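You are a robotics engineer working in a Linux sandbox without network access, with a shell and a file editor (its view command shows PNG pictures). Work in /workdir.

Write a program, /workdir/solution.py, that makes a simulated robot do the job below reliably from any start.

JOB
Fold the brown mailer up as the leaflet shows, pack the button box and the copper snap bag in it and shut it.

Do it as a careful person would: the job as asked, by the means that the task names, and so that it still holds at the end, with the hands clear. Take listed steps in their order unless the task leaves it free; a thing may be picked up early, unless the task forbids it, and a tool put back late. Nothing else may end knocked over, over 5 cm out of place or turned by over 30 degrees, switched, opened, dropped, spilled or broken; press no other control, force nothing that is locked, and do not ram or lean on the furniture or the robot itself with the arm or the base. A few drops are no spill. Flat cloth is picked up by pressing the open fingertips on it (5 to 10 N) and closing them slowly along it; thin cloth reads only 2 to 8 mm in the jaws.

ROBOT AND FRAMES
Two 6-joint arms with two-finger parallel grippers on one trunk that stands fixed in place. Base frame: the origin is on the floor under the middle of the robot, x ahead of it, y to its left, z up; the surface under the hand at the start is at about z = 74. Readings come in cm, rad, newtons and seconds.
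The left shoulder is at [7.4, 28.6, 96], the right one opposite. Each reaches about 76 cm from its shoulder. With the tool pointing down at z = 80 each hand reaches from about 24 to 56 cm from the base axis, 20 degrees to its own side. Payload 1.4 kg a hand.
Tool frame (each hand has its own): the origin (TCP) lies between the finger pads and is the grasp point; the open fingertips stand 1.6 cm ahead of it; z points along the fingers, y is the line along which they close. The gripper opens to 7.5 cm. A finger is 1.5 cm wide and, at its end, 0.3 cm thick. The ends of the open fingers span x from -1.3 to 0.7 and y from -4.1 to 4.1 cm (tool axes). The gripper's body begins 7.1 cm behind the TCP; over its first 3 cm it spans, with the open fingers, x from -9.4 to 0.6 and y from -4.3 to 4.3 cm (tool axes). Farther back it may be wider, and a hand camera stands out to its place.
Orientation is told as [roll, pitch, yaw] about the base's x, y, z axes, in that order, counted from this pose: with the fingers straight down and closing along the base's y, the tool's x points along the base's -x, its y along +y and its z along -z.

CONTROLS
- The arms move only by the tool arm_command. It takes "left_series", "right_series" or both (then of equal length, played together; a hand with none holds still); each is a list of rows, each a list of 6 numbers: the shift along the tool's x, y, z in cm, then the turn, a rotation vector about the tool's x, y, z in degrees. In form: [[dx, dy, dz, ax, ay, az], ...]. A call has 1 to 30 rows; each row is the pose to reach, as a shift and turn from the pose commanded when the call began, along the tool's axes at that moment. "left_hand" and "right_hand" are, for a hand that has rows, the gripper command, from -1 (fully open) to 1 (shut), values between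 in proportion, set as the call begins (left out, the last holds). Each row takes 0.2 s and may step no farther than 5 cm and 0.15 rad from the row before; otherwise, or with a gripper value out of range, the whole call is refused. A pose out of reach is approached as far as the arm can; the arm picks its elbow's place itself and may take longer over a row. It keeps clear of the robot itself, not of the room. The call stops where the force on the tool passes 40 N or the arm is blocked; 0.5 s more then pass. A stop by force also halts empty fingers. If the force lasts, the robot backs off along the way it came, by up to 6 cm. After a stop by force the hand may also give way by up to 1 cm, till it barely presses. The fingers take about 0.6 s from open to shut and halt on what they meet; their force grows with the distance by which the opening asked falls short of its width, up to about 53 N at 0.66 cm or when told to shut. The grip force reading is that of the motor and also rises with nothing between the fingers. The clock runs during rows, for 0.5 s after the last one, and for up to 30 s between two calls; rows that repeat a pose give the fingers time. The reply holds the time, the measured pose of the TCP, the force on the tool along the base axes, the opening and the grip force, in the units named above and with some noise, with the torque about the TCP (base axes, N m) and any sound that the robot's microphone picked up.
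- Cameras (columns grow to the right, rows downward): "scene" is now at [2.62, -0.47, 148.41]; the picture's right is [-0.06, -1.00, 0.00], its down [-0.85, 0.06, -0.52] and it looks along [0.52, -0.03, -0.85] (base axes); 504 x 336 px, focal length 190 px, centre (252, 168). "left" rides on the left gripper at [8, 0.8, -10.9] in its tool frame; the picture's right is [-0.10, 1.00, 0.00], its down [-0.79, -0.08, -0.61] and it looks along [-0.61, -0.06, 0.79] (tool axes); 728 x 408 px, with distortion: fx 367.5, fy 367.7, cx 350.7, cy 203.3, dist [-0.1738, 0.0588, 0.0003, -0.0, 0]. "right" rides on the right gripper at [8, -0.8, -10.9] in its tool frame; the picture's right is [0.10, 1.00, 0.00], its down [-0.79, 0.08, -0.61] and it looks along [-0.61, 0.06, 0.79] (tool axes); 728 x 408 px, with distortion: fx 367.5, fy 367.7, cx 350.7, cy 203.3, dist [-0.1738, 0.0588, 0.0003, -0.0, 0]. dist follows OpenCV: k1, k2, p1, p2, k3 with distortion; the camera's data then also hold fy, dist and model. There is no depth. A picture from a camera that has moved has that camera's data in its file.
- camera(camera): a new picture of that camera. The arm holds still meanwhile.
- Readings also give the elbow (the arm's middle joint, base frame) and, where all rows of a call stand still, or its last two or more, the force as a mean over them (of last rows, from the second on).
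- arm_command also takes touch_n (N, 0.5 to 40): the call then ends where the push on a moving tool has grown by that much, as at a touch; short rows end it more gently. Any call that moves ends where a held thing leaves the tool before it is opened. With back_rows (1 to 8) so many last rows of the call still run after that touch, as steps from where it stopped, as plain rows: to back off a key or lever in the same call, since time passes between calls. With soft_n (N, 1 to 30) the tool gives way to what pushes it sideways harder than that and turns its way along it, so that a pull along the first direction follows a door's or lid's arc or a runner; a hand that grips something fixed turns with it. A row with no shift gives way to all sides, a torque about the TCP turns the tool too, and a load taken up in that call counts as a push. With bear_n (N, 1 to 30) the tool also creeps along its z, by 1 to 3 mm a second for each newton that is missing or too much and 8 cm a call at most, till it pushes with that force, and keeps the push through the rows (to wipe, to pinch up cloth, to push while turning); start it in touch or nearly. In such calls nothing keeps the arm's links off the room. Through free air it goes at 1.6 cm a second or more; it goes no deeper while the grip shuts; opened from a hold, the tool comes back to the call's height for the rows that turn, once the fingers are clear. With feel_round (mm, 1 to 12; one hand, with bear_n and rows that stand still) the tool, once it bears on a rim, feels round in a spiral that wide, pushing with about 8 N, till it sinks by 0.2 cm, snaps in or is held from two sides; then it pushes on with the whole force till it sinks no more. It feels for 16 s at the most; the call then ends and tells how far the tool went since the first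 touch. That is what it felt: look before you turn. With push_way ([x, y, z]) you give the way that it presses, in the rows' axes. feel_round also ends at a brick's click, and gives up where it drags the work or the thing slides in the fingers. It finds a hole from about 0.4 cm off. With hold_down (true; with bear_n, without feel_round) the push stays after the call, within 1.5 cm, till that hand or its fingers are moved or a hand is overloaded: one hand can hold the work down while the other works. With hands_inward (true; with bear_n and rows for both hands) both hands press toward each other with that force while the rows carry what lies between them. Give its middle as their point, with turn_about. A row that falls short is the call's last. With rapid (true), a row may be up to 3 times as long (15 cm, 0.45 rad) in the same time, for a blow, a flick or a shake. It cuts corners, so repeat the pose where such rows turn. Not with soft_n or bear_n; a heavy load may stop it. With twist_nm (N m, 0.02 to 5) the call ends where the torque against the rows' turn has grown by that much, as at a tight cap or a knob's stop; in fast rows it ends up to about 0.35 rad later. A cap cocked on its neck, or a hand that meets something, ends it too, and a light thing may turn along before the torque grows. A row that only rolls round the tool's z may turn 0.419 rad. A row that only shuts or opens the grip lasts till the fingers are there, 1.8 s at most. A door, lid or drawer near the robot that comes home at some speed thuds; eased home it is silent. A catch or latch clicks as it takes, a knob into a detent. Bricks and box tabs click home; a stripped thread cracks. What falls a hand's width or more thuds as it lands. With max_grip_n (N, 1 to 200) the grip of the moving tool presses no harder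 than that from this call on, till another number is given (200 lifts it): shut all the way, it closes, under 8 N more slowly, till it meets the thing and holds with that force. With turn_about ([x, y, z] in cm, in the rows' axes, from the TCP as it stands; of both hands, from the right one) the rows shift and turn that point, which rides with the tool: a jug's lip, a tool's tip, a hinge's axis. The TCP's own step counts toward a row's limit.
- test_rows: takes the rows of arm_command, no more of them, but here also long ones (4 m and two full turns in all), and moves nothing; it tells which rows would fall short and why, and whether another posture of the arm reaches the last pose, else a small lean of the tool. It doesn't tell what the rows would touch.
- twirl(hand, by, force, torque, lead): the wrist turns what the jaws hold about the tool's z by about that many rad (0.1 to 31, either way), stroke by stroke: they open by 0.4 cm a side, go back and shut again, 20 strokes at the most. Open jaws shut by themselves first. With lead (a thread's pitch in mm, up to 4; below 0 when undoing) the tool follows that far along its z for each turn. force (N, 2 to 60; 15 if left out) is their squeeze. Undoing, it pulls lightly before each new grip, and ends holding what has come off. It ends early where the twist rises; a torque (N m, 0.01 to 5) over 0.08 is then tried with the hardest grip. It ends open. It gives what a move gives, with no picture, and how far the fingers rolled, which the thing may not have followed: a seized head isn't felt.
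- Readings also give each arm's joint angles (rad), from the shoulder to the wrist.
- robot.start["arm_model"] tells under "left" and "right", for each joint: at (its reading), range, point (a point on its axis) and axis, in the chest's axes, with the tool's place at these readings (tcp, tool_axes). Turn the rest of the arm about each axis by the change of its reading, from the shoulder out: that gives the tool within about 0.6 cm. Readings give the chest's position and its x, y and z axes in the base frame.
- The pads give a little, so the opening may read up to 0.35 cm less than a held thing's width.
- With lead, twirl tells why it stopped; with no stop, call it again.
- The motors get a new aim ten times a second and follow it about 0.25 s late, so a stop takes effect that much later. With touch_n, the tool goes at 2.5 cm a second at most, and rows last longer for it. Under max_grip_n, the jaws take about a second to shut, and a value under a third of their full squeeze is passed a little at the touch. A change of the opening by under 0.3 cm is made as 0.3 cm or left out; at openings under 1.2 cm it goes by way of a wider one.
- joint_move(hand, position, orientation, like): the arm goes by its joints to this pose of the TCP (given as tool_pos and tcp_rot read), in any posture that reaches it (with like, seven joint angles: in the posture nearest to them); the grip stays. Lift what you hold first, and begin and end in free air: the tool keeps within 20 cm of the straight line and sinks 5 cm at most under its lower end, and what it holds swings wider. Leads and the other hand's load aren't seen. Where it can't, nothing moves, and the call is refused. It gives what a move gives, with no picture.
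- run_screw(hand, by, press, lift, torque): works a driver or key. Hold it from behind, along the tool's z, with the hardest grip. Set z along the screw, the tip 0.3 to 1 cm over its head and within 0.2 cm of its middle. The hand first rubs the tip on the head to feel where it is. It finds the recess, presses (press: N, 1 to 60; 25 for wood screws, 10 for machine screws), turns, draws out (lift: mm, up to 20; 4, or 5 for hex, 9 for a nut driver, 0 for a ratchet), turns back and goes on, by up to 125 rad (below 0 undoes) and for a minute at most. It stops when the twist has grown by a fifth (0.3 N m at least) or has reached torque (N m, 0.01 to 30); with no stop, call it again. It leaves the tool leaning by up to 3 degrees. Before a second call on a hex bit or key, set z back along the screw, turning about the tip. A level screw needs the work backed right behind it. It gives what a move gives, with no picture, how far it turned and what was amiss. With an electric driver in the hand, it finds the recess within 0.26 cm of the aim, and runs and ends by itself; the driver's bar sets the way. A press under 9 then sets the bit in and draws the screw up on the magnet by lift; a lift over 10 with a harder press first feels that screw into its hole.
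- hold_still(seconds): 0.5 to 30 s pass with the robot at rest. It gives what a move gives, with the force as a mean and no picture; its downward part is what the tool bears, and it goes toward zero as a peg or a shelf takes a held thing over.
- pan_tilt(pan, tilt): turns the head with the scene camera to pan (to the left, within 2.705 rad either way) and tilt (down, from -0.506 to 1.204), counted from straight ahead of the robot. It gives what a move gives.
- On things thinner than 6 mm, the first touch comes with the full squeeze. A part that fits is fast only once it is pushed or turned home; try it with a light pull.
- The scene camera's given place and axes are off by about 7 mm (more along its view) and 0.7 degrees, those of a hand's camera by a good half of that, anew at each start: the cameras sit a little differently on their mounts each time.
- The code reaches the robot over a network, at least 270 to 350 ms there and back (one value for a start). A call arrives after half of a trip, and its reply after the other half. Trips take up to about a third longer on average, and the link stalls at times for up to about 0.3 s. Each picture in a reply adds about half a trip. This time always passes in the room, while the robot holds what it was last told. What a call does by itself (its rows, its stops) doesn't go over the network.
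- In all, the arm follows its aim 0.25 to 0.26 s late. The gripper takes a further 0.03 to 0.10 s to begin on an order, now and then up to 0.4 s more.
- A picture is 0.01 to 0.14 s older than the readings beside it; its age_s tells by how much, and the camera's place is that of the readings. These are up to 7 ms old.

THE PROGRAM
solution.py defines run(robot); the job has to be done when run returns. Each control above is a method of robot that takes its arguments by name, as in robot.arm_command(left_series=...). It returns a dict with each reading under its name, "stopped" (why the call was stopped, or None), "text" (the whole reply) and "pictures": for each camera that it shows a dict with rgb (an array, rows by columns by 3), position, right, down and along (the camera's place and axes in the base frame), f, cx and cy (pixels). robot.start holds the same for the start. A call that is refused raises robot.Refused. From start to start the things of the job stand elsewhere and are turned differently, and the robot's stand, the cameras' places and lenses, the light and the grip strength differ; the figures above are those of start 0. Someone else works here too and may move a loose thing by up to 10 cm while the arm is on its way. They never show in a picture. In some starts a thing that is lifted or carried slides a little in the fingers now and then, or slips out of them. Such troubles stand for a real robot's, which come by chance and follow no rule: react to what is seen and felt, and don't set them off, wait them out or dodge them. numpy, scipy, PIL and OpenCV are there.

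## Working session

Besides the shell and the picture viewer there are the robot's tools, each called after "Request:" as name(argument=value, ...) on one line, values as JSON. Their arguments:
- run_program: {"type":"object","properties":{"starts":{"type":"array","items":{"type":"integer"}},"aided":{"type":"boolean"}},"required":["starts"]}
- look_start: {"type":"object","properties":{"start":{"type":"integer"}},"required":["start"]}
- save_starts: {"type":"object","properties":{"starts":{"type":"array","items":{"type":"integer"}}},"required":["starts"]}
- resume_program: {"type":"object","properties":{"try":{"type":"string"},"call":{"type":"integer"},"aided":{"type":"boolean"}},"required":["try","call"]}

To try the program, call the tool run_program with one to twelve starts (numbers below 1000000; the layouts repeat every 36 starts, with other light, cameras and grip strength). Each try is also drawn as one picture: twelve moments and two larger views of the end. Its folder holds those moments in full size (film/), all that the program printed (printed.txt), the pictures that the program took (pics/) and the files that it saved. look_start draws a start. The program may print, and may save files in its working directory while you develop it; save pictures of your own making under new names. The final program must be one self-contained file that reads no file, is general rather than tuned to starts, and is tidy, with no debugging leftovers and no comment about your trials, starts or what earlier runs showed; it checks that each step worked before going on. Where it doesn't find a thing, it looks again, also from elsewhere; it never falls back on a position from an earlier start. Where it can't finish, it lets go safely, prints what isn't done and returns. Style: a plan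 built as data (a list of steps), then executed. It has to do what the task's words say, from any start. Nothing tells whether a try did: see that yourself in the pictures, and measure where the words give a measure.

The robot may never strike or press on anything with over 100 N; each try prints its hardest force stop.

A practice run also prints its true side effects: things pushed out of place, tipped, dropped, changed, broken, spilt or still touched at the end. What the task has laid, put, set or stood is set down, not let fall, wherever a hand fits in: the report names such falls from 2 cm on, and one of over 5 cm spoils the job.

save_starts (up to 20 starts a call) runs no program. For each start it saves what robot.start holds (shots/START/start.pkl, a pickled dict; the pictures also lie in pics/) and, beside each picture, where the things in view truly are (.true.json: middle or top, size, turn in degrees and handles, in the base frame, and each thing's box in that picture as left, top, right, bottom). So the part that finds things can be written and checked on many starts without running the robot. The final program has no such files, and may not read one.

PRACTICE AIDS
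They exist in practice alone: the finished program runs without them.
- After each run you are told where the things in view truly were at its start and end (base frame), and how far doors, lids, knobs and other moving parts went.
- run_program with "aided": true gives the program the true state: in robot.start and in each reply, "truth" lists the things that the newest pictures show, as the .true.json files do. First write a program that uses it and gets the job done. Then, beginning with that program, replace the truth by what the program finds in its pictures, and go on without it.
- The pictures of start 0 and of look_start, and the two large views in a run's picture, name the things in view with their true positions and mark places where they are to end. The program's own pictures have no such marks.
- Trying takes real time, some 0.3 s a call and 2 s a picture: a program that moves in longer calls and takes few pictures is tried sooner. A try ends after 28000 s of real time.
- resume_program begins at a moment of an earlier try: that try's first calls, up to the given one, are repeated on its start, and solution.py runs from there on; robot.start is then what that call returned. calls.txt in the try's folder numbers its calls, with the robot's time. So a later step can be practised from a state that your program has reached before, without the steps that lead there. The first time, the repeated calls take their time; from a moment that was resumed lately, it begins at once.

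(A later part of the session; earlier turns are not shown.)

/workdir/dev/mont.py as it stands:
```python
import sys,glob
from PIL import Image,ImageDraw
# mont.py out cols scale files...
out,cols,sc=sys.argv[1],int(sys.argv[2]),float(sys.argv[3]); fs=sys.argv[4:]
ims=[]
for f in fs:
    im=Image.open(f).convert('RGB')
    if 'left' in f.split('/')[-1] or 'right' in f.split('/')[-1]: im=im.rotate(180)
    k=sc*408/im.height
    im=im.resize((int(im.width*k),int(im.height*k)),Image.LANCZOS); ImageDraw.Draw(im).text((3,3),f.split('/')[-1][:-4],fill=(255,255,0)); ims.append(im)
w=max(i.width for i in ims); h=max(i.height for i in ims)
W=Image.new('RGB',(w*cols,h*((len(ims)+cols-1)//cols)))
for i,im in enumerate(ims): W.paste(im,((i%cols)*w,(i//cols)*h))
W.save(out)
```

```bash
cd /workdir; ls; ls dev runs; wc -l dev/*.py; cat dev/lib.py
```

```text
dev
kin.py
lay.py
pics
runs
shots
solution.py
start0
v
dev:
arm.py
bot2.py
cal.pkl
cam.py
e1.py
e2.py
e3.py
e4.py
e5.py
e6.py
e7.py
fit.py
lib.py
mk.sh
model.py
mont.py
pnp.pkl
show.sh
t1.py
t2.py
t3.py
t4.py
t5.py
t6.py
t7.py
t8.py
t9.py
zoom.py

runs:
003_start21
004_start21
005_start21
006_start21
007_start21
008_start21
009_start21
010_start21
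011_start21
012_start21
013_start21
014_start21
015_start21
016_start21
016_start3
016_start31
017_start21
018_start21
019_start21
020_start21
021_start21
022_start31
023_start31
024_start21
   14 dev/arm.py
   68 dev/bot2.py
   12 dev/cam.py
    8 dev/e1.py
   17 dev/e2.py
   20 dev/e3.py
   25 dev/e4.py
   19 dev/e5.py
   18 dev/e6.py
   10 dev/e7.py
   89 dev/fit.py
  105 dev/lib.py
   33 dev/model.py
   14 dev/mont.py
   17 dev/t1.py
   12 dev/t2.py
   41 dev/t3.py
   16 dev/t4.py
   17 dev/t5.py
   38 dev/t6.py
   16 dev/t7.py
   14 dev/t8.py
   16 dev/t9.py
    9 dev/zoom.py
  648 total
import os, pickle, time
import numpy as np, cv2
from scipy.spatial.transform import Rotation as Rot, Slerp
np.set_printoptions(precision=2, suppress=True, linewidth=200)
R0=np.diag([-1.,1,-1])
HANDS=('left','right')
def rpy(r,p,y): return Rot.from_euler('xyz',[r,p,y],degrees=True).as_matrix()@R0
def torpy(R): return Rot.from_matrix(R@R0).as_euler('xyz',degrees=True)
def rotv(ax,deg):
    ax=np.array(ax,float); return Rot.from_rotvec(ax/np.linalg.norm(ax)*np.radians(deg)).as_matrix()
def unit(v): v=np.array(v,float); return v/np.linalg.norm(v)
def tf(p,R=np.eye(3)):
    T=np.eye(4); T[:3,:3]=R; T[:3,3]=p; return T
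def inv(T): return tf(-T[:3,:3].T@T[:3,3],T[:3,:3].T)
def ap(T,P): return np.asarray(P,float)@T[:3,:3].T+T[:3,3]
def frame(z,x):
    z=unit(z); x=np.array(x,float); x=unit(x-z*(x@z)); return np.column_stack([x,np.cross(z,x),z])
LIM=np.array([[-2.583,2.583],[-1.536,2.059],[.25,3.054],[-1.536,1.536],[-1.536,1.536],[-2.059,2.059]])
def ik(h,T):
    """joints (yaw,shoulder,elbow,pitch,side,roll), margin in degrees, points"""
    R=T[:3,:3]; base=np.array([6,30. if h=='left' else -30.,96])
    w=T[:3,3]-4.4*R[:,0]-16.63*R[:,2]; d=w-base
    q1=np.arctan2(d[1],d[0]); e=np.array([np.cos(q1),np.sin(q1),0]); s=np.array([-e[1],e[0],0]); z=R[:,2]
    q5=np.arcsin(np.clip(z@s,-1,1)); n=unit(z-s*(z@s)); a=np.arctan2(n@e,n[2])%(2*np.pi)
    j4=w-7.4*n; r=(j4-base)@e-2; hh=j4[2]-96; L=np.hypot(r,hh)
    c=(L*L-26.4**2-25.224**2)/(2*26.4*25.224)
    b=np.arccos(np.clip(c,-1,1)); q2=np.arctan2(r,hh)-np.arctan2(25.224*np.sin(b),26.4+25.224*np.cos(b))
    q3=b+.2402; q4=a-q2-q3
    x0=np.cross(s,n)
    q6=np.arctan2(np.cross(x0,R[:,0])@z,x0@R[:,0])
    q=np.array([q1,q2,q3,q4,q5,q6])
    m=np.degrees(np.minimum(q-LIM[:,0],LIM[:,1]-q)); 
    if c>1: m[2]=-(L-51.6)*5-1
    sh=base+2*e; el=sh+26.4*(np.sin(q2)*e+np.cos(q2)*np.array([0,0,1.]))
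    return q,m,np.array([sh,el,j4,w])
class Bot:
    def __init__(s,robot):
        s.r=robot; s.last=robot.start; s.keys=set(robot.start); s.n=0; s.f=open('log.txt','a'); s.rec=[]
        s.cmd={h:s.meas(h) for h in HANDS}; s.truth={}; s.note(robot.start)
    def log(s,*a): print(*a,file=s.f,flush=True)
    def note(s,r):
        if 'left_tool_pos' in r: s.last=r
        for t in r.get('truth') or []:
            if isinstance(t,dict) and 'name' in t: s.truth[t['name']]=t
    def call(s,name,**kw):
        r=getattr(s.r,name)(**kw); s.n+=1; s.note(r); return r
    def meas(s,h): return tf(s.last[h+'_tool_pos'],Rot.from_euler('xyz',s.last[h+'_tcp_rot']).as_matrix()@R0)
    def force(s,h): return np.array(s.last[h+'_wrist_force'])
    def pic(s,c,tag=''):
        r=s.call('camera',camera=c); p=r['pictures'][c]
        d={k:v for k,v in r.items() if k not in('pictures',)}; d['pic']=p; d['cam']=c; d['cmd']=dict(s.cmd); d['read']={k:v for k,v in s.last.items() if k not in ('pictures','truth')}
        pickle.dump(d,open(f'p{s.n:03d}_{c}{tag}.pkl','wb'))
        return p
    def path(s,T0,Ts,step,rstep):
        out=[]
        for T in Ts:
            d=T[:3,3]-T0[:3,3]; rv=Rot.from_matrix(T0[:3,:3].T@T[:3,:3]).as_rotvec()
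            n=max(1,int(np.ceil(max(np.linalg.norm(d)/step,np.linalg.norm(rv)/rstep)-1e-6)))
            out+=[tf(T0[:3,3]+d*k/n,T0[:3,:3]@Rot.from_rotvec(rv*k/n).as_matrix()) for k in range(1,n+1)]
            T0=T
        return out
    def move(s,left=None,right=None,gl=None,gr=None,step=3.,rstep=.12,tag='',**kw):
        P={h:s.path(s.cmd[h],[v] if np.ndim(v)==2 else v,step,rstep) for h,v in (('left',left),('right',right)) if v is not None}
        G={'left':gl,'right':gr}
        for h in HANDS:
            if G[h] is not None and h not in P: P[h]=[s.cmd[h]]
        n=max(map(len,P.values())); C0=dict(s.cmd)
        for h in P: P[h]+=[P[h][-1]]*(n-len(P[h]))
        for i in range(0,n,30):
            a=dict(kw)
            for h in P:
                Ti=inv(s.cmd[h]); rows=[]
                for T in P[h][i:i+30]:
                    D=Ti@T; rows.append([float(v) for v in (*D[:3,3],*Rot.from_matrix(D[:3,:3]).as_rotvec(degrees=True))])
                a[h+'_series']=rows
                if G[h] is not None: a[h+'_hand']=G[h]
            r=s.call('arm_command',**a); bad=r['stopped'] is not None
            extra=[f'{k}: {v}' for k,v in r.items() if k not in ('stopped','text','t','pictures','chest position','chest axes','head pan, tilt') and k not in('truth',) and 'allow a turn' not in k and 'mean' not in k and not k.startswith(('left_','right_'))]
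            bad|=any('reach' in e for e in extra)
            for h in P:
                s.cmd[h]=P[h][min(i+29,n-1)]; M=s.meas(h)
                s.log(f"#{s.n} t{r['t']} {tag} {h[0]} pos{M[:3,3]} err{M[:3,3]-s.cmd[h][:3,3]} rerr{Rot.from_matrix(M[:3,:3]@s.cmd[h][:3,:3].T).as_rotvec(degrees=True)} F{s.force(h)} gap{r[h+'_finger_gap']}",(r['stopped'] or '')[:80],*[e[:150] for e in extra if not e.startswith('stop')])
                if "row's line" in (r['stopped'] or ''):
                    k=i+int(r['stopped'].split('row ')[1].split()[0])-1; A=P[h][k-1] if k else C0[h]; B=P[h][k]; d=B[:3,3]-A[:3,3]
                    s.cmd[h]=B.copy()
                    if d@d>1e-8: s.cmd[h][:3,3]=A[:3,3]+d*((M[:3,3]-A[:3,3])@d)/(d@d)
                elif bad or 'bear_n' in kw or 'soft_n' in kw: s.cmd[h]=M
            if bad: return False
        return True
    def go(s,h,T,g=None,**kw): return s.move(**{h:T,'g'+h[0]:g},**kw)
    def jm(s,h,T):
        r=s.call('joint_move',hand=h,position=[float(v) for v in T[:3,3]],orientation=[float(v) for v in np.radians(torpy(T[:3,:3]))]); s.cmd[h]=T
        M=s.meas(h); s.log(f"#{s.n} jm {h} err{M[:3,3]-T[:3,3]} rerr{Rot.from_matrix(M[:3,:3]@T[:3,:3].T).as_rotvec(degrees=True)}",r['stopped'])
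    def angles(s):
        return ' '.join(f"{''.join(w[0] for w in k.split()[2:])}={t['now']:.0f}" for k,t in sorted(s.truth.items()) if 'now' in t and 'mailer' in k and abs(t['now'])>=.5)
def fk(h,q):
    e=np.array([np.cos(q[0]),np.sin(q[0]),0]); s=np.array([-e[1],e[0],0]); up=np.array([0,0,1.])
    d=lambda a:np.sin(a)*e+np.cos(a)*up
    sh=np.array([6,30. if h=='left' else -30.,96])+2*e; el=sh+26.4*d(q[1]); j4=el+25.224*d(q[1]+q[2]-.2402)
    n=d(q[1]+q[2]+q[3]); w=j4+7.4*n; z=n*np.cos(q[4])+s*np.sin(q[4]); x0=np.cross(s,n); x=x0*np.cos(q[5])+np.cross(z,x0)*np.sin(q[5])
    return tf(w+4.4*x+16.63*z,np.column_stack([x,np.cross(z,x),z]))
def jpath(h,A,B,low=None):
    qa,qb=ik(h,A)[0],ik(h,B)[0]; n=max(2,int(np.abs(qb-qa).max()/.07)+1); out=[fk(h,qa+(qb-qa)*k/n) for k in range(1,n)]+[B]
    return out
PARK={'left':tf([27,38,97],rpy(0,-20,20)),'right':tf([27,-38,97],rpy(0,-20,-20))}
```

```bash
cd /workdir; cat dev/model.py dev/arm.py dev/bot2.py dev/show.sh dev/mk.sh
```

```text
CARD=0.3
def arc(cu,cv,r,a0,a1,n=4):
    return [(cu+r*np.cos(a),cv+r*np.sin(a)) for a in np.radians(np.linspace(a0,a1,n+1))]
def make_panels():
    P={'base':(None,(0,0),(0,1),[(-8.83,-5.17),(8.83,-5.17),(8.83,5.17),(-8.83,5.17)])}
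    P['front']=('base',(0,-5.17),(0,-1),[(-8.5,-5.17),(-8.5,-11.21),*arc(0,-11.21,1.12,180,0),(8.5,-11.21),(8.5,-5.17)])
    P['back']=('base',(0,5.17),(0,1),[(-8.5,5.17),(8.5,5.17),(8.5,11.3),(-8.5,11.3)])
    P['lid']=('back',(0,11.27),(0,1),[(-7.73,11.27),(7.73,11.27),(7.73,21.2),(-7.73,21.2)])
    P['tuck']=('lid',(0,21.2),(0,1),[(7.29,21.2),*arc(5.09,24.55,2.2,0,90),*arc(-5.09,24.55,2.2,90,180),(-7.29,21.2)])
    for n,s in (('R',1),('L',-1)):
        def add(name,parent,u,pts):
            pts=[(s*a,b) for a,b in pts]
            P[name+n]=(parent+n if parent+n in P else parent,(s*u,0),(s,0),pts[::s])
        add('outer','base',8.83,[(8.83,-5.33),(14.93,-5.33),(14.93,5.33),(8.83,5.33)])
        add('top','outer',14.93,[(14.93,-5.33),(15.6,-5.33),(15.6,5.33),(14.93,5.33)])
        add('inner','top',15.6,[(15.6,-4.94),(21.59,-4.65),(21.59,4.65),(15.6,4.94)])
        add('bear','back',8.47,[(8.47,5.6),(12.9,5.6),(13.25,5.95),(13.25,9.6),(10.7,11.02),(8.47,11.19)])
        add('fear','front',8.47,[(8.47,-11.09),(10.7,-10.94),(13.23,-9.5),(13.23,-5.92),(12.9,-5.57),(8.47,-5.57)])
        add('wing','lid',7.73,[(7.73,11.6),(8.7,11.8),(9.6,12.15),(10.5,12.8),(11.3,13.6),(12.2,14.77),(12.95,16.0),(12.95,18.97),(7.73,20.83)])
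    return P
PANELS=make_panels()
def frames(ang):
    F={}
    for n,(par,pt,out,_) in PANELS.items():
        if par is None: F[n]=tf([0,0,CARD/2]); continue
        R=rotv([out[1],-out[0],0],ang.get(n,0)); p=np.array([*pt,0.]); F[n]=F[par]@tf(p-R@p,R)
    return F
TN={'front':'front wall','back':'back wall','lid':'lid','tuck':'tuck flap'}
for n,s in (('R','right '),('L','left ')):
    for k,v in dict(outer='outer wall',top='wall top',inner='inner wall',bear='back ear',fear='front ear',wing='lid wing').items(): TN[k+n]=s+v
def truth_state(tr):
    t=tr['brown mailer']; M=tf([*t['centre'][:2],74.],rotv([0,0,1],t['yaw']))
    return M,{k:tr['brown mailer '+v]['now'] for k,v in TN.items() if 'brown mailer '+v in tr}
SAG=np.array([0,.04,.03,.7,.65,0]); PLAY=np.array([.17,.04,0,.02,.07,.05]); BAND=np.array([.29,.82,.55,.45,.38,.47])
def twist(x): return tf(x[:3],Rot.from_rotvec(x[3:6],degrees=True).as_matrix())
def chain(h,q):
    e=np.array([np.cos(q[0]),np.sin(q[0]),0]); s=np.array([-e[1],e[0],0]); up=np.array([0,0,1.])
    d=lambda a:np.sin(a)*e+np.cos(a)*up
    b=np.array([6,30. if h=='left' else -30.,96]); sh=b+2*e; el=sh+26.4*d(q[1]); j4=el+25.224*d(q[1]+q[2]-.2402)
    n=d(q[1]+q[2]+q[3]); w=j4+7.4*n; z=n*np.cos(q[4])+s*np.sin(q[4])
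    return np.array([b,sh,el,j4,w,w]),np.array([up,s,s,s,np.cross(n,s),z])
def grav(h,q):
    pt,ax=chain(h,q); T=fk(h,q)
    ms=[(1,1.2,(pt[1]+pt[2])/2),(2,1.0,(pt[2]+pt[3])/2),(3,.4,(pt[3]+pt[4])/2),(4,.4,pt[4]),(5,.8,ap(T,[-3,0,-10]))]
    return np.array([sum(np.cross(c-pt[j],[0,0,-9.81*m])@ax[j] for k,m,c in ms if k>=j)/100 for j in range(6)])
def true_pose(h,q,way,x):
    return tf([35,0,74])@twist(x[6:12])@tf([-35,0,-74])@fk(h,q+np.radians(x[:6]+SAG*grav(h,q)-PLAY*way))
class Bot2(Bot):
    """works in true poses"""
    def __init__(s,robot,cal):
        super().__init__(robot); s.cal=cal; s.way={h:np.zeros(6) for h in HANDS}; s.goal={h:s.true(h) for h in HANDS}; s.M=np.eye(4)
    def q(s,h): return ik(h,s.meas(h))[0]
    def true(s,h): return true_pose(h,s.q(h),s.way[h],s.cal[h])
    def joints(s,h,T,way):
        A=T
        for _ in range(3): q,m,_=ik(h,A); A=A@inv(true_pose(h,q,way,s.cal[h]))@T
        return ik(h,A)[:2]
    def run(s,left=None,right=None,step=1.5,rstep=.1,tag='',fresh=False,**kw):
        P={}
        for h,v in (('left',left),('right',right)):
            if v is None: continue
            if fresh: s.goal[h]=s.true(h)
            v=[s.M@T for T in ([v] if np.ndim(v)==2 else v)]; way=s.way[h]; q0=s.joints(h,s.goal[h],way)[0]; P[h]=[]; worst=99
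            for T in s.path(s.goal[h],v,step,rstep):
                q,m=s.joints(h,T,s.way[h]); way=np.clip(way+np.degrees(q-q0)/.15,-1,1); q0=q; worst=min(worst,m.min())
                P[h].append(fk(h,q+np.radians((BAND+PLAY)*way-PLAY*s.way[h])))
            if worst<1: s.log('LIMIT',tag,h,worst,m)
            s.way[h]=way; s.goal[h]=v[-1]
        ok=s.move(**P,step=4.9,rstep=.149,tag=tag,**kw)
        if not ok:
            for h in P: s.goal[h]=s.true(h)
        return ok
    def do(s,h,T,g=None,**kw): return s.run(**{h:T,'g'+h[0]:g},**kw)
    def fly(s,h,T,g=None):
        s.do(h,[inv(s.M)@A for A in jpath(h,s.goal[h],s.M@T)],g,step=4,rstep=.125,tag='fly')
    def tip(s,h,side=0): return ap(inv(s.M)@s.true(h),[0,side*s.last[h+'_finger_gap']/2,1.6])
    def sync(s): s.M=truth_state(s.truth)[0]
    def ang(s): return ' '.join(f'{k}={v:.0f}' for k,v in truth_state(s.truth)[1].items() if abs(v)>=.5)
    def look(s,h,tag='',side=0):
        M=truth_state(s.truth)[0]; D=inv(s.M)@M
        s.log('>',tag,'|',s.ang(),'| tip',s.tip(h,side),'F',(s.M[:3,:3].T@s.force(h)).round(0),'gap',s.last[h+'_finger_gap'],s.last[h+'_grasp_force'],'slid',D[:2,3].round(1),round(np.degrees(np.arctan2(D[1,0],D[0,0])),1))
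def pose(p,z,x,tip=(0,0,1.6)):
    R=frame(z,x); return tf(np.array(p,float)-R@np.array(tip),R)
def grip(gap): return float(np.clip(1-gap/3.75,-1,1))
sind=lambda a:np.sin(np.radians(a)); cosd=lambda a:np.cos(np.radians(a))
def start(robot,n):
    c=pickle.load(open('/workdir/dev/cal.pkl','rb')); return Bot2(robot,{h:c[str(n),h] for h in HANDS})
UP=np.array([0,0,1.])
def flap(d,x):
    """pose maker for a flap that points along d: (distance out, height, tilt, finger y, along the hinge)"""
    d=np.array(d,float); x=np.array(x,float); s=np.sign(np.cross(-UP,x)@-d)
    return lambda r,w,t,y=0,a=0:pose(d*r+UP*w+x*a,-d*sind(t)-UP*cosd(t),x,(0,s*y,1.6))
def pinch_lift(b,h,R,edge,a=0):
    b.fly(h,R(edge+.6,3,6,-3.75,a),-1)
    b.do(h,R(edge+.6,-.3,6,-3.75,a),step=.7); b.look(h,'down',1)
    b.do(h,R(edge-.6,-.3,6,-3.75,a),step=.4); b.look(h,'pushed',1)
    o,e=R(0,0,0,0,a),R(1,0,0,0,a); d=e[:3,3]-o[:3,3]; edge=(b.tip(h)-o[:3,3])@d+3.73
    b.do(h,[R(edge-.15,-.5,1.5,-3.75,a),R(edge-.15,-1.5,1.5,-3.75,a)],step=.5); b.look(h,'press',1)
    b.do(h,[b.goal[h] if 0 else R(edge-.15,-1.5,1.5,-3.75,a)]*2,grip(7.0)); b.look(h,'closed',1)
    for t,g,w in ((-10,7.0,-2),(-22,6.68,-2.5),(-36,6.35,-2.8)):
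        b.do(h,R(edge-g*.3-5.1,w,t,g/2,a),grip(g),rstep=.05); b.look(h,f't {t}',1)
    b.do(h,R(edge-7,0,t,g/2,a),-1); b.do(h,[R(edge-7,3,t,g/2,a),R(edge-7,7,-10,3.75,a)]); b.look(h,'free',1)
def hold(b,h,R,r,t,a=0):
    b.fly(h,R(r,4,t,0,a),1); b.do(h,R(r,-1.8,t,0,a),step=.8); b.look(h,'hold')
def two_drag(b,M1,lat,press=-1):
    M0=b.M; b.M=np.eye(4); a0=np.arctan2(M0[1,0],M0[0,0]); a1=np.arctan2(M1[1,0],M1[0,0]); da=(a1-a0+np.pi)%(2*np.pi)-np.pi
    Ms=[tf(M0[:3,3]*(1-k)+M1[:3,3]*k,rotv(UP,np.degrees(a0+da*k))) for k in np.linspace(0,1,11)]
    d=Ms[5][:3,:3].T@[0,1,0]
    P=lambda h,M,w:pose(ap(M,[0,2,w]+d*lat*(1 if h=='left' else -1)),[.35,-.3 if h=='left' else .3,-1],[-1,0,0])
    for h in HANDS: b.fly(h,P(h,M0,3),1)
    b.run(**{h:P(h,M0,press) for h in HANDS},step=.7)
    b.run(**{h:[P(h,M,press) for M in Ms] for h in HANDS},step=1); b.M=M1; b.look('left','dragged'); b.look('right'); b.M=np.eye(4)
    b.run(**{h:inv(b.M)@tf([0,0,4])@b.true(h) for h in HANDS})
def park(b,*hs):
    b.run(**{h:[inv(b.M)@T for T in jpath(h,b.goal[h],PARK[h])] for h in hs or HANDS},step=4,rstep=.125)
#!/bin/sh
# show.sh [n pictures]
cd /workdir; R=$(ls -d runs/* | tail -1); grep -v '^#' $R/log.txt; grep -i 'stop\|reach' $R/log.txt | sed 's/pos\[.*gap[0-9.]*//' | cut -c1-220; cat $R/printed.txt | tail -8
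python dev/mont.py v/a.png 2 1 $(ls $R/pics/*.png | tail -${1:-2})
#!/bin/sh
cd /workdir/dev; cat "$@" > ../solution.py
```

View /workdir/start0/pics/000_scene.png

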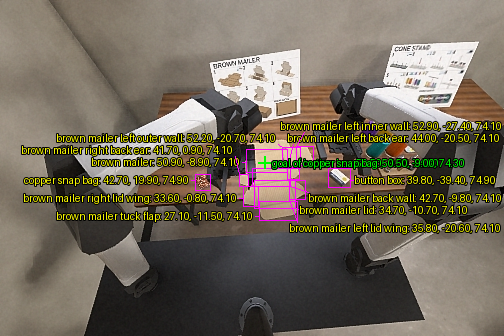

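```bash
cd /workdir; for f in e4 e5 e6 e7; do echo "## $f"; cat dev/$f.py; done; for r in runs/0*; do echo "$r $(ls $r | tr '\n' ' ' | cut -c1-150)"; done | head -30
```

```text
## e4
def run(robot):
    b=start(robot,21); h='right'
    b.run(left=jpath('left',b.goal['left'],PARK['left']),right=jpath('right',b.goal['right'],PARK['right']),step=4,rstep=.125)
    b.pic('scene'); b.sync()
    R=lambda u,w,t,y=0,v=2.5:pose([u,v,w],[-sind(t),0,-cosd(t)],[0,-1,0],(0,y,1.6))
    b.fly(h,R(14.45,3,2.3,3.75),-1); b.look(h,'hover',1)
    b.do(h,R(14.45,-2,2.3,3.75),step=.5); b.look(h,f'down',1)
    b.do(h,[R(14.45,-2,2.3,3.75)]*4,1,max_grip_n=9); b.look(h,'pinch',1)
    for t in (-6,-15,-22,-30,-38):
        b.do(h,R(14.6,-2.5,t,b.last[h+'_finger_gap']/2),rstep=.04); b.look(h,f't {t}',1)
    b.pic(h)
    b.do(h,[R(14.8,-.5,t,3.35)]*2,-1,max_grip_n=200); b.look(h,'open',1)
    b.do(h,[R(15,3,t,3.75),R(15,9,0,3.75)]); b.look(h,'free',1)
    b.pic('scene'); b.sync()
    L=lambda w:pose([-5,0,w],[.35,0,-1],[0,-1,0])
    b.fly('left',L(3),1); b.do('left',L(-1.2),step=.6); b.look('left','hold')
    b.do(h,R(24,6,55),1); b.do(h,R(23,.45,55)); b.look(h,'ready')
    b.do(h,R(20.3,.45,55),step=.5); b.look(h,'under')
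    A=lambda a,r=11:R(8.83+r*cosd(a)+.4*sind(a),.15+r*sind(a),55)
    last=5
    for a in (30,60,90,120):
        b.do(h,[A(x) for x in np.arange(last,a+1,5)]); b.look(h,f'at {a}')
        last=max(5,a-45)
        b.do(h,[A(x) for x in np.arange(a,last-1,-5)]); b.look(h,f'back {a}')
    b.pic(h); b.pic('scene')
## e5
def run(robot):
    b=start(robot,21); h='right'
    b.pic('scene'); b.sync()
    R=lambda u,w,t,y=0,v=0:pose([u,v,w],[-sind(t),0,-cosd(t)],[0,-1,0],(0,y,1.6))
    A=lambda a,r=5:R(8.83+r*cosd(a)+.35*sind(a),.15+r*sind(a)-.35*cosd(a),np.interp(a,[60,120,170],[65,50,25]))
    b.do(h,[A(x) for x in np.linspace(90,60,4)]); b.look(h,'free')
    for wait in (1,2,4):
        b.do(h,[A(x) for x in np.linspace(60,152,8)]); b.look(h,f'at {wait}')
        for k in range(wait): b.call('hold_still',seconds=30)
        b.do(h,[A(x) for x in np.linspace(152,60,8)]); b.look(h,f'back')
    for k in range(3): b.call('hold_still',seconds=30); b.look(h,'wait')
    for k in range(4):
        b.do(h,[A(x) for x in np.linspace(60,152,8)]+[A(x) for x in np.linspace(152,60,8)]); b.look(h,f'cycle')
    b.do(h,[R(20,8,20),R(18,17,0),R(5,17,0),R(5,11,0)]); b.look(h,'inside')
    B=lambda a,r=11:R(8.83+r*cosd(a),.15+r*sind(a),0)
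    for a in (70,50,30,10):
        b.do(h,[B(x) for x in np.linspace(115,a,8)]); b.look(h,f'open {a}')
        b.do(h,[B(x) for x in np.linspace(a,115,8)]); b.look(h,f'back')
    b.pic(h); b.pic('scene')
## e6
def run(robot):
    b=start(robot,31); h='right'
    b.run(left=jpath('left',b.goal['left'],PARK['left']),right=jpath('right',b.goal['right'],PARK['right']),step=4,rstep=.125)
    b.pic('scene'); b.sync()
    h='left'; D=lambda w:pose([-5,0,w],[.3,0,-1],[-1,0,0])
    b.fly(h,D(3),1); b.do(h,D(-.7),step=.7); b.look(h,'down')
    b.M=tf([-4,-14,0])@b.M; b.do(h,D(-.7)); b.look(h,'dragged'); b.do(h,D(5),fresh=True); b.sync()
    two_drag(b,tf([41,-5,74]),10); park(b); b.pic('scene'); b.sync(); b.log(b.M)
    h='left'; R=flap([0,1,0],[-1,0,0]); F=flap([0,-1,0],[-1,0,0])
    pinch_lift(b,h,R,26.75); b.sync()
    hold(b,'right',F,3.5,60)
    b.do(h,[R(26,8,10),R(29,5,45)],1); b.do(h,[R(28,.5,45),R(25.7,.5,45)],step=1); b.look(h,'under')
    A=lambda a,r,t:R(5.17+r*cosd(a)+.35*sind(a),.15+r*sind(a)-.35*cosd(a),t)
    b.do(h,[A(a,np.interp(a,[0,30],[20.4,19.3]),np.interp(a,[0,60],[45,75])) for a in range(3,61,3)]); b.look(h,'60'); b.pic('scene')
    b.do(h,[A(70,15,75),A(80,10,75),A(95,5.5,70)]); b.look(h,'95')
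    b.do(h,[A(a,5.2,np.interp(a,[95,150],[70,45])) for a in range(100,151,5)]); b.look(h,'150'); b.pic('scene')
    b.call('hold_still',seconds=4)
    b.do(h,[A(a,5.2,np.interp(a,[70,150],[70,45])) for a in range(140,59,-10)]); b.look(h,'released'); b.pic('scene'); b.pic(h)
## e7
def run(robot):
    b=start(robot,21); h='left'
    park(b); b.pic('scene'); b.sync()
    for w,step,g,z,dd in ((-.7,1.5,1,[0,0,-1],1),(-2,1.5,1,[0,0,-1],-1),(-2,.4,-1,[0,0,-1],1),(-2,1.5,1,[0,.5,-1],-1)):
        D=lambda u,w:pose([u,0,w],z,[0,-1,0])
        b.do(h,D(0,3),g); b.do(h,D(0,w),step=.8); b.look(h,'down')
        for u in (2,5): b.do(h,D(u*dd,w),step=step); b.look(h,f'u {u*dd}')
        b.do(h,D(u*dd,3)); b.sync()
    pinch_lift(b,h,flap([-1,0,0],[0,-1,0]),21.59,2.7); b.sync(); park(b,h); h='right'
    pinch_lift(b,h,flap([0,-1,0],[1,0,0]),11.21,3.5)
runs/003_start21 calls.txt film film.png pics printed.txt solution.py 
runs/004_start21 calls.txt film film.png log.txt p004_right.pkl p006_right.pkl p008_right.pkl p010_right.pkl p012_left.pkl pics printed.txt solution.py 
runs/005_start21 calls.txt film film.png log.txt p004_left.pkl p006_left.pkl p008_left.pkl p010_left.pkl p012_left.pkl pics printed.txt solution.py 
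runs/006_start21 calls.txt film film.png log.txt p003_right.pkl p005_right.pkl p007_right.pkl p009_right.pkl p011_right.pkl p013_right.pkl p015_right.pkl p017_scene.pk
runs/007_start21 calls.txt film film.png log.txt p004_right.pkl p006_right.pkl p008_scene.pkl p010_scene.pkl p012_scene.pkl p014_scene.pkl p016_scene.pkl p018_scene.pk
runs/008_start21 calls.txt film film.png log.txt p004_right.pkl p013_right.pkl p023_right.pkl p033_right.pkl pics printed.txt solution.py 
runs/009_start21 calls.txt film film.png log.txt p004_right.pkl p012_right.pkl p021_right.pkl p030_right.pkl pics printed.txt solution.py 
runs/010_start21 calls.txt film film.png log.txt p004_right.pkl p013_right.pkl p026_right.pkl pics printed.txt solution.py 
runs/011_start21 calls.txt film film.png log.txt p004_right.pkl p011_right.pkl p019_right.pkl p027_right.pkl p035_right.pkl p043_right.pkl p051_right.pkl pics printed.
runs/012_start21 calls.txt film film.png log.txt p001_scene.pkl p003_right.pkl p006_right.pkl p008_right.pkl p012_right.pkl p033_right.pkl pics printed.txt solution.py
runs/013_start21 calls.txt film film.png log.txt p001_scene.pkl p003_right.pkl p007_right.pkl p009_right.pkl p011_right.pkl p013_right.pkl p015_right.pkl p017_right.pk
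runs/014_start21 calls.txt film film.png log.txt p001_scene.pkl p003_right.pkl p007_right.pkl p009_right.pkl p011_right.pkl p013_right.pkl p016_right.pkl p035_right.pk
runs/015_start21 calls.txt film film.png log.txt p001_scene.pkl p015_right.pkl pics printed.txt solution.py 
runs/016_start21 calls.txt film film.png log.txt p002_scene.pkl p004_left.pkl p006_left.pkl p008_left.pkl p010_left.pkl p012_left.pkl p014_left.pkl p017_left.pkl p019_
runs/016_start3 calls.txt film film.png log.txt p002_scene.pkl p004_left.pkl p006_left.pkl p008_left.pkl p010_left.pkl p012_left.pkl p014_left.pkl p016_left.pkl p019_
runs/016_start31 calls.txt film film.png log.txt p002_scene.pkl p004_left.pkl p006_left.pkl p008_left.pkl p011_left.pkl p013_left.pkl p015_left.pkl p017_left.pkl p019_
runs/017_start21 calls.txt film film.png log.txt p002_scene.pkl p012_right.pkl p013_scene.pkl p019_right.pkl p020_scene.pkl pics printed.txt solution.py 
runs/018_start21 calls.txt film film.png log.txt p002_scene.pkl p012_right.pkl p015_scene.pkl p029_right.pkl p030_scene.pkl pics printed.txt solution.py 
runs/019_start21 calls.txt film film.png log.txt p002_scene.pkl p011_right.pkl p014_scene.pkl p028_right.pkl p029_scene.pkl pics printed.txt solution.py 
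runs/020_start21 calls.txt film film.png log.txt p001_scene.pkl p020_right.pkl p021_scene.pkl pics printed.txt solution.py 
runs/021_start21 calls.txt film film.png log.txt p001_scene.pkl p032_right.pkl p033_scene.pkl pics printed.txt solution.py 
runs/022_start31 calls.txt film film.png log.txt p002_scene.pkl p008_scene.pkl p024_scene.pkl p027_scene.pkl p030_scene.pkl p031_left.pkl pics printed.txt solution.py 
runs/023_start31 calls.txt film film.png log.txt p002_scene.pkl p013_scene.pkl p027_scene.pkl p030_scene.pkl p033_scene.pkl p034_left.pkl pics printed.txt solution.py 
runs/024_start21 calls.txt film film.png log.txt p002_scene.pkl pics printed.txt solution.py 
```

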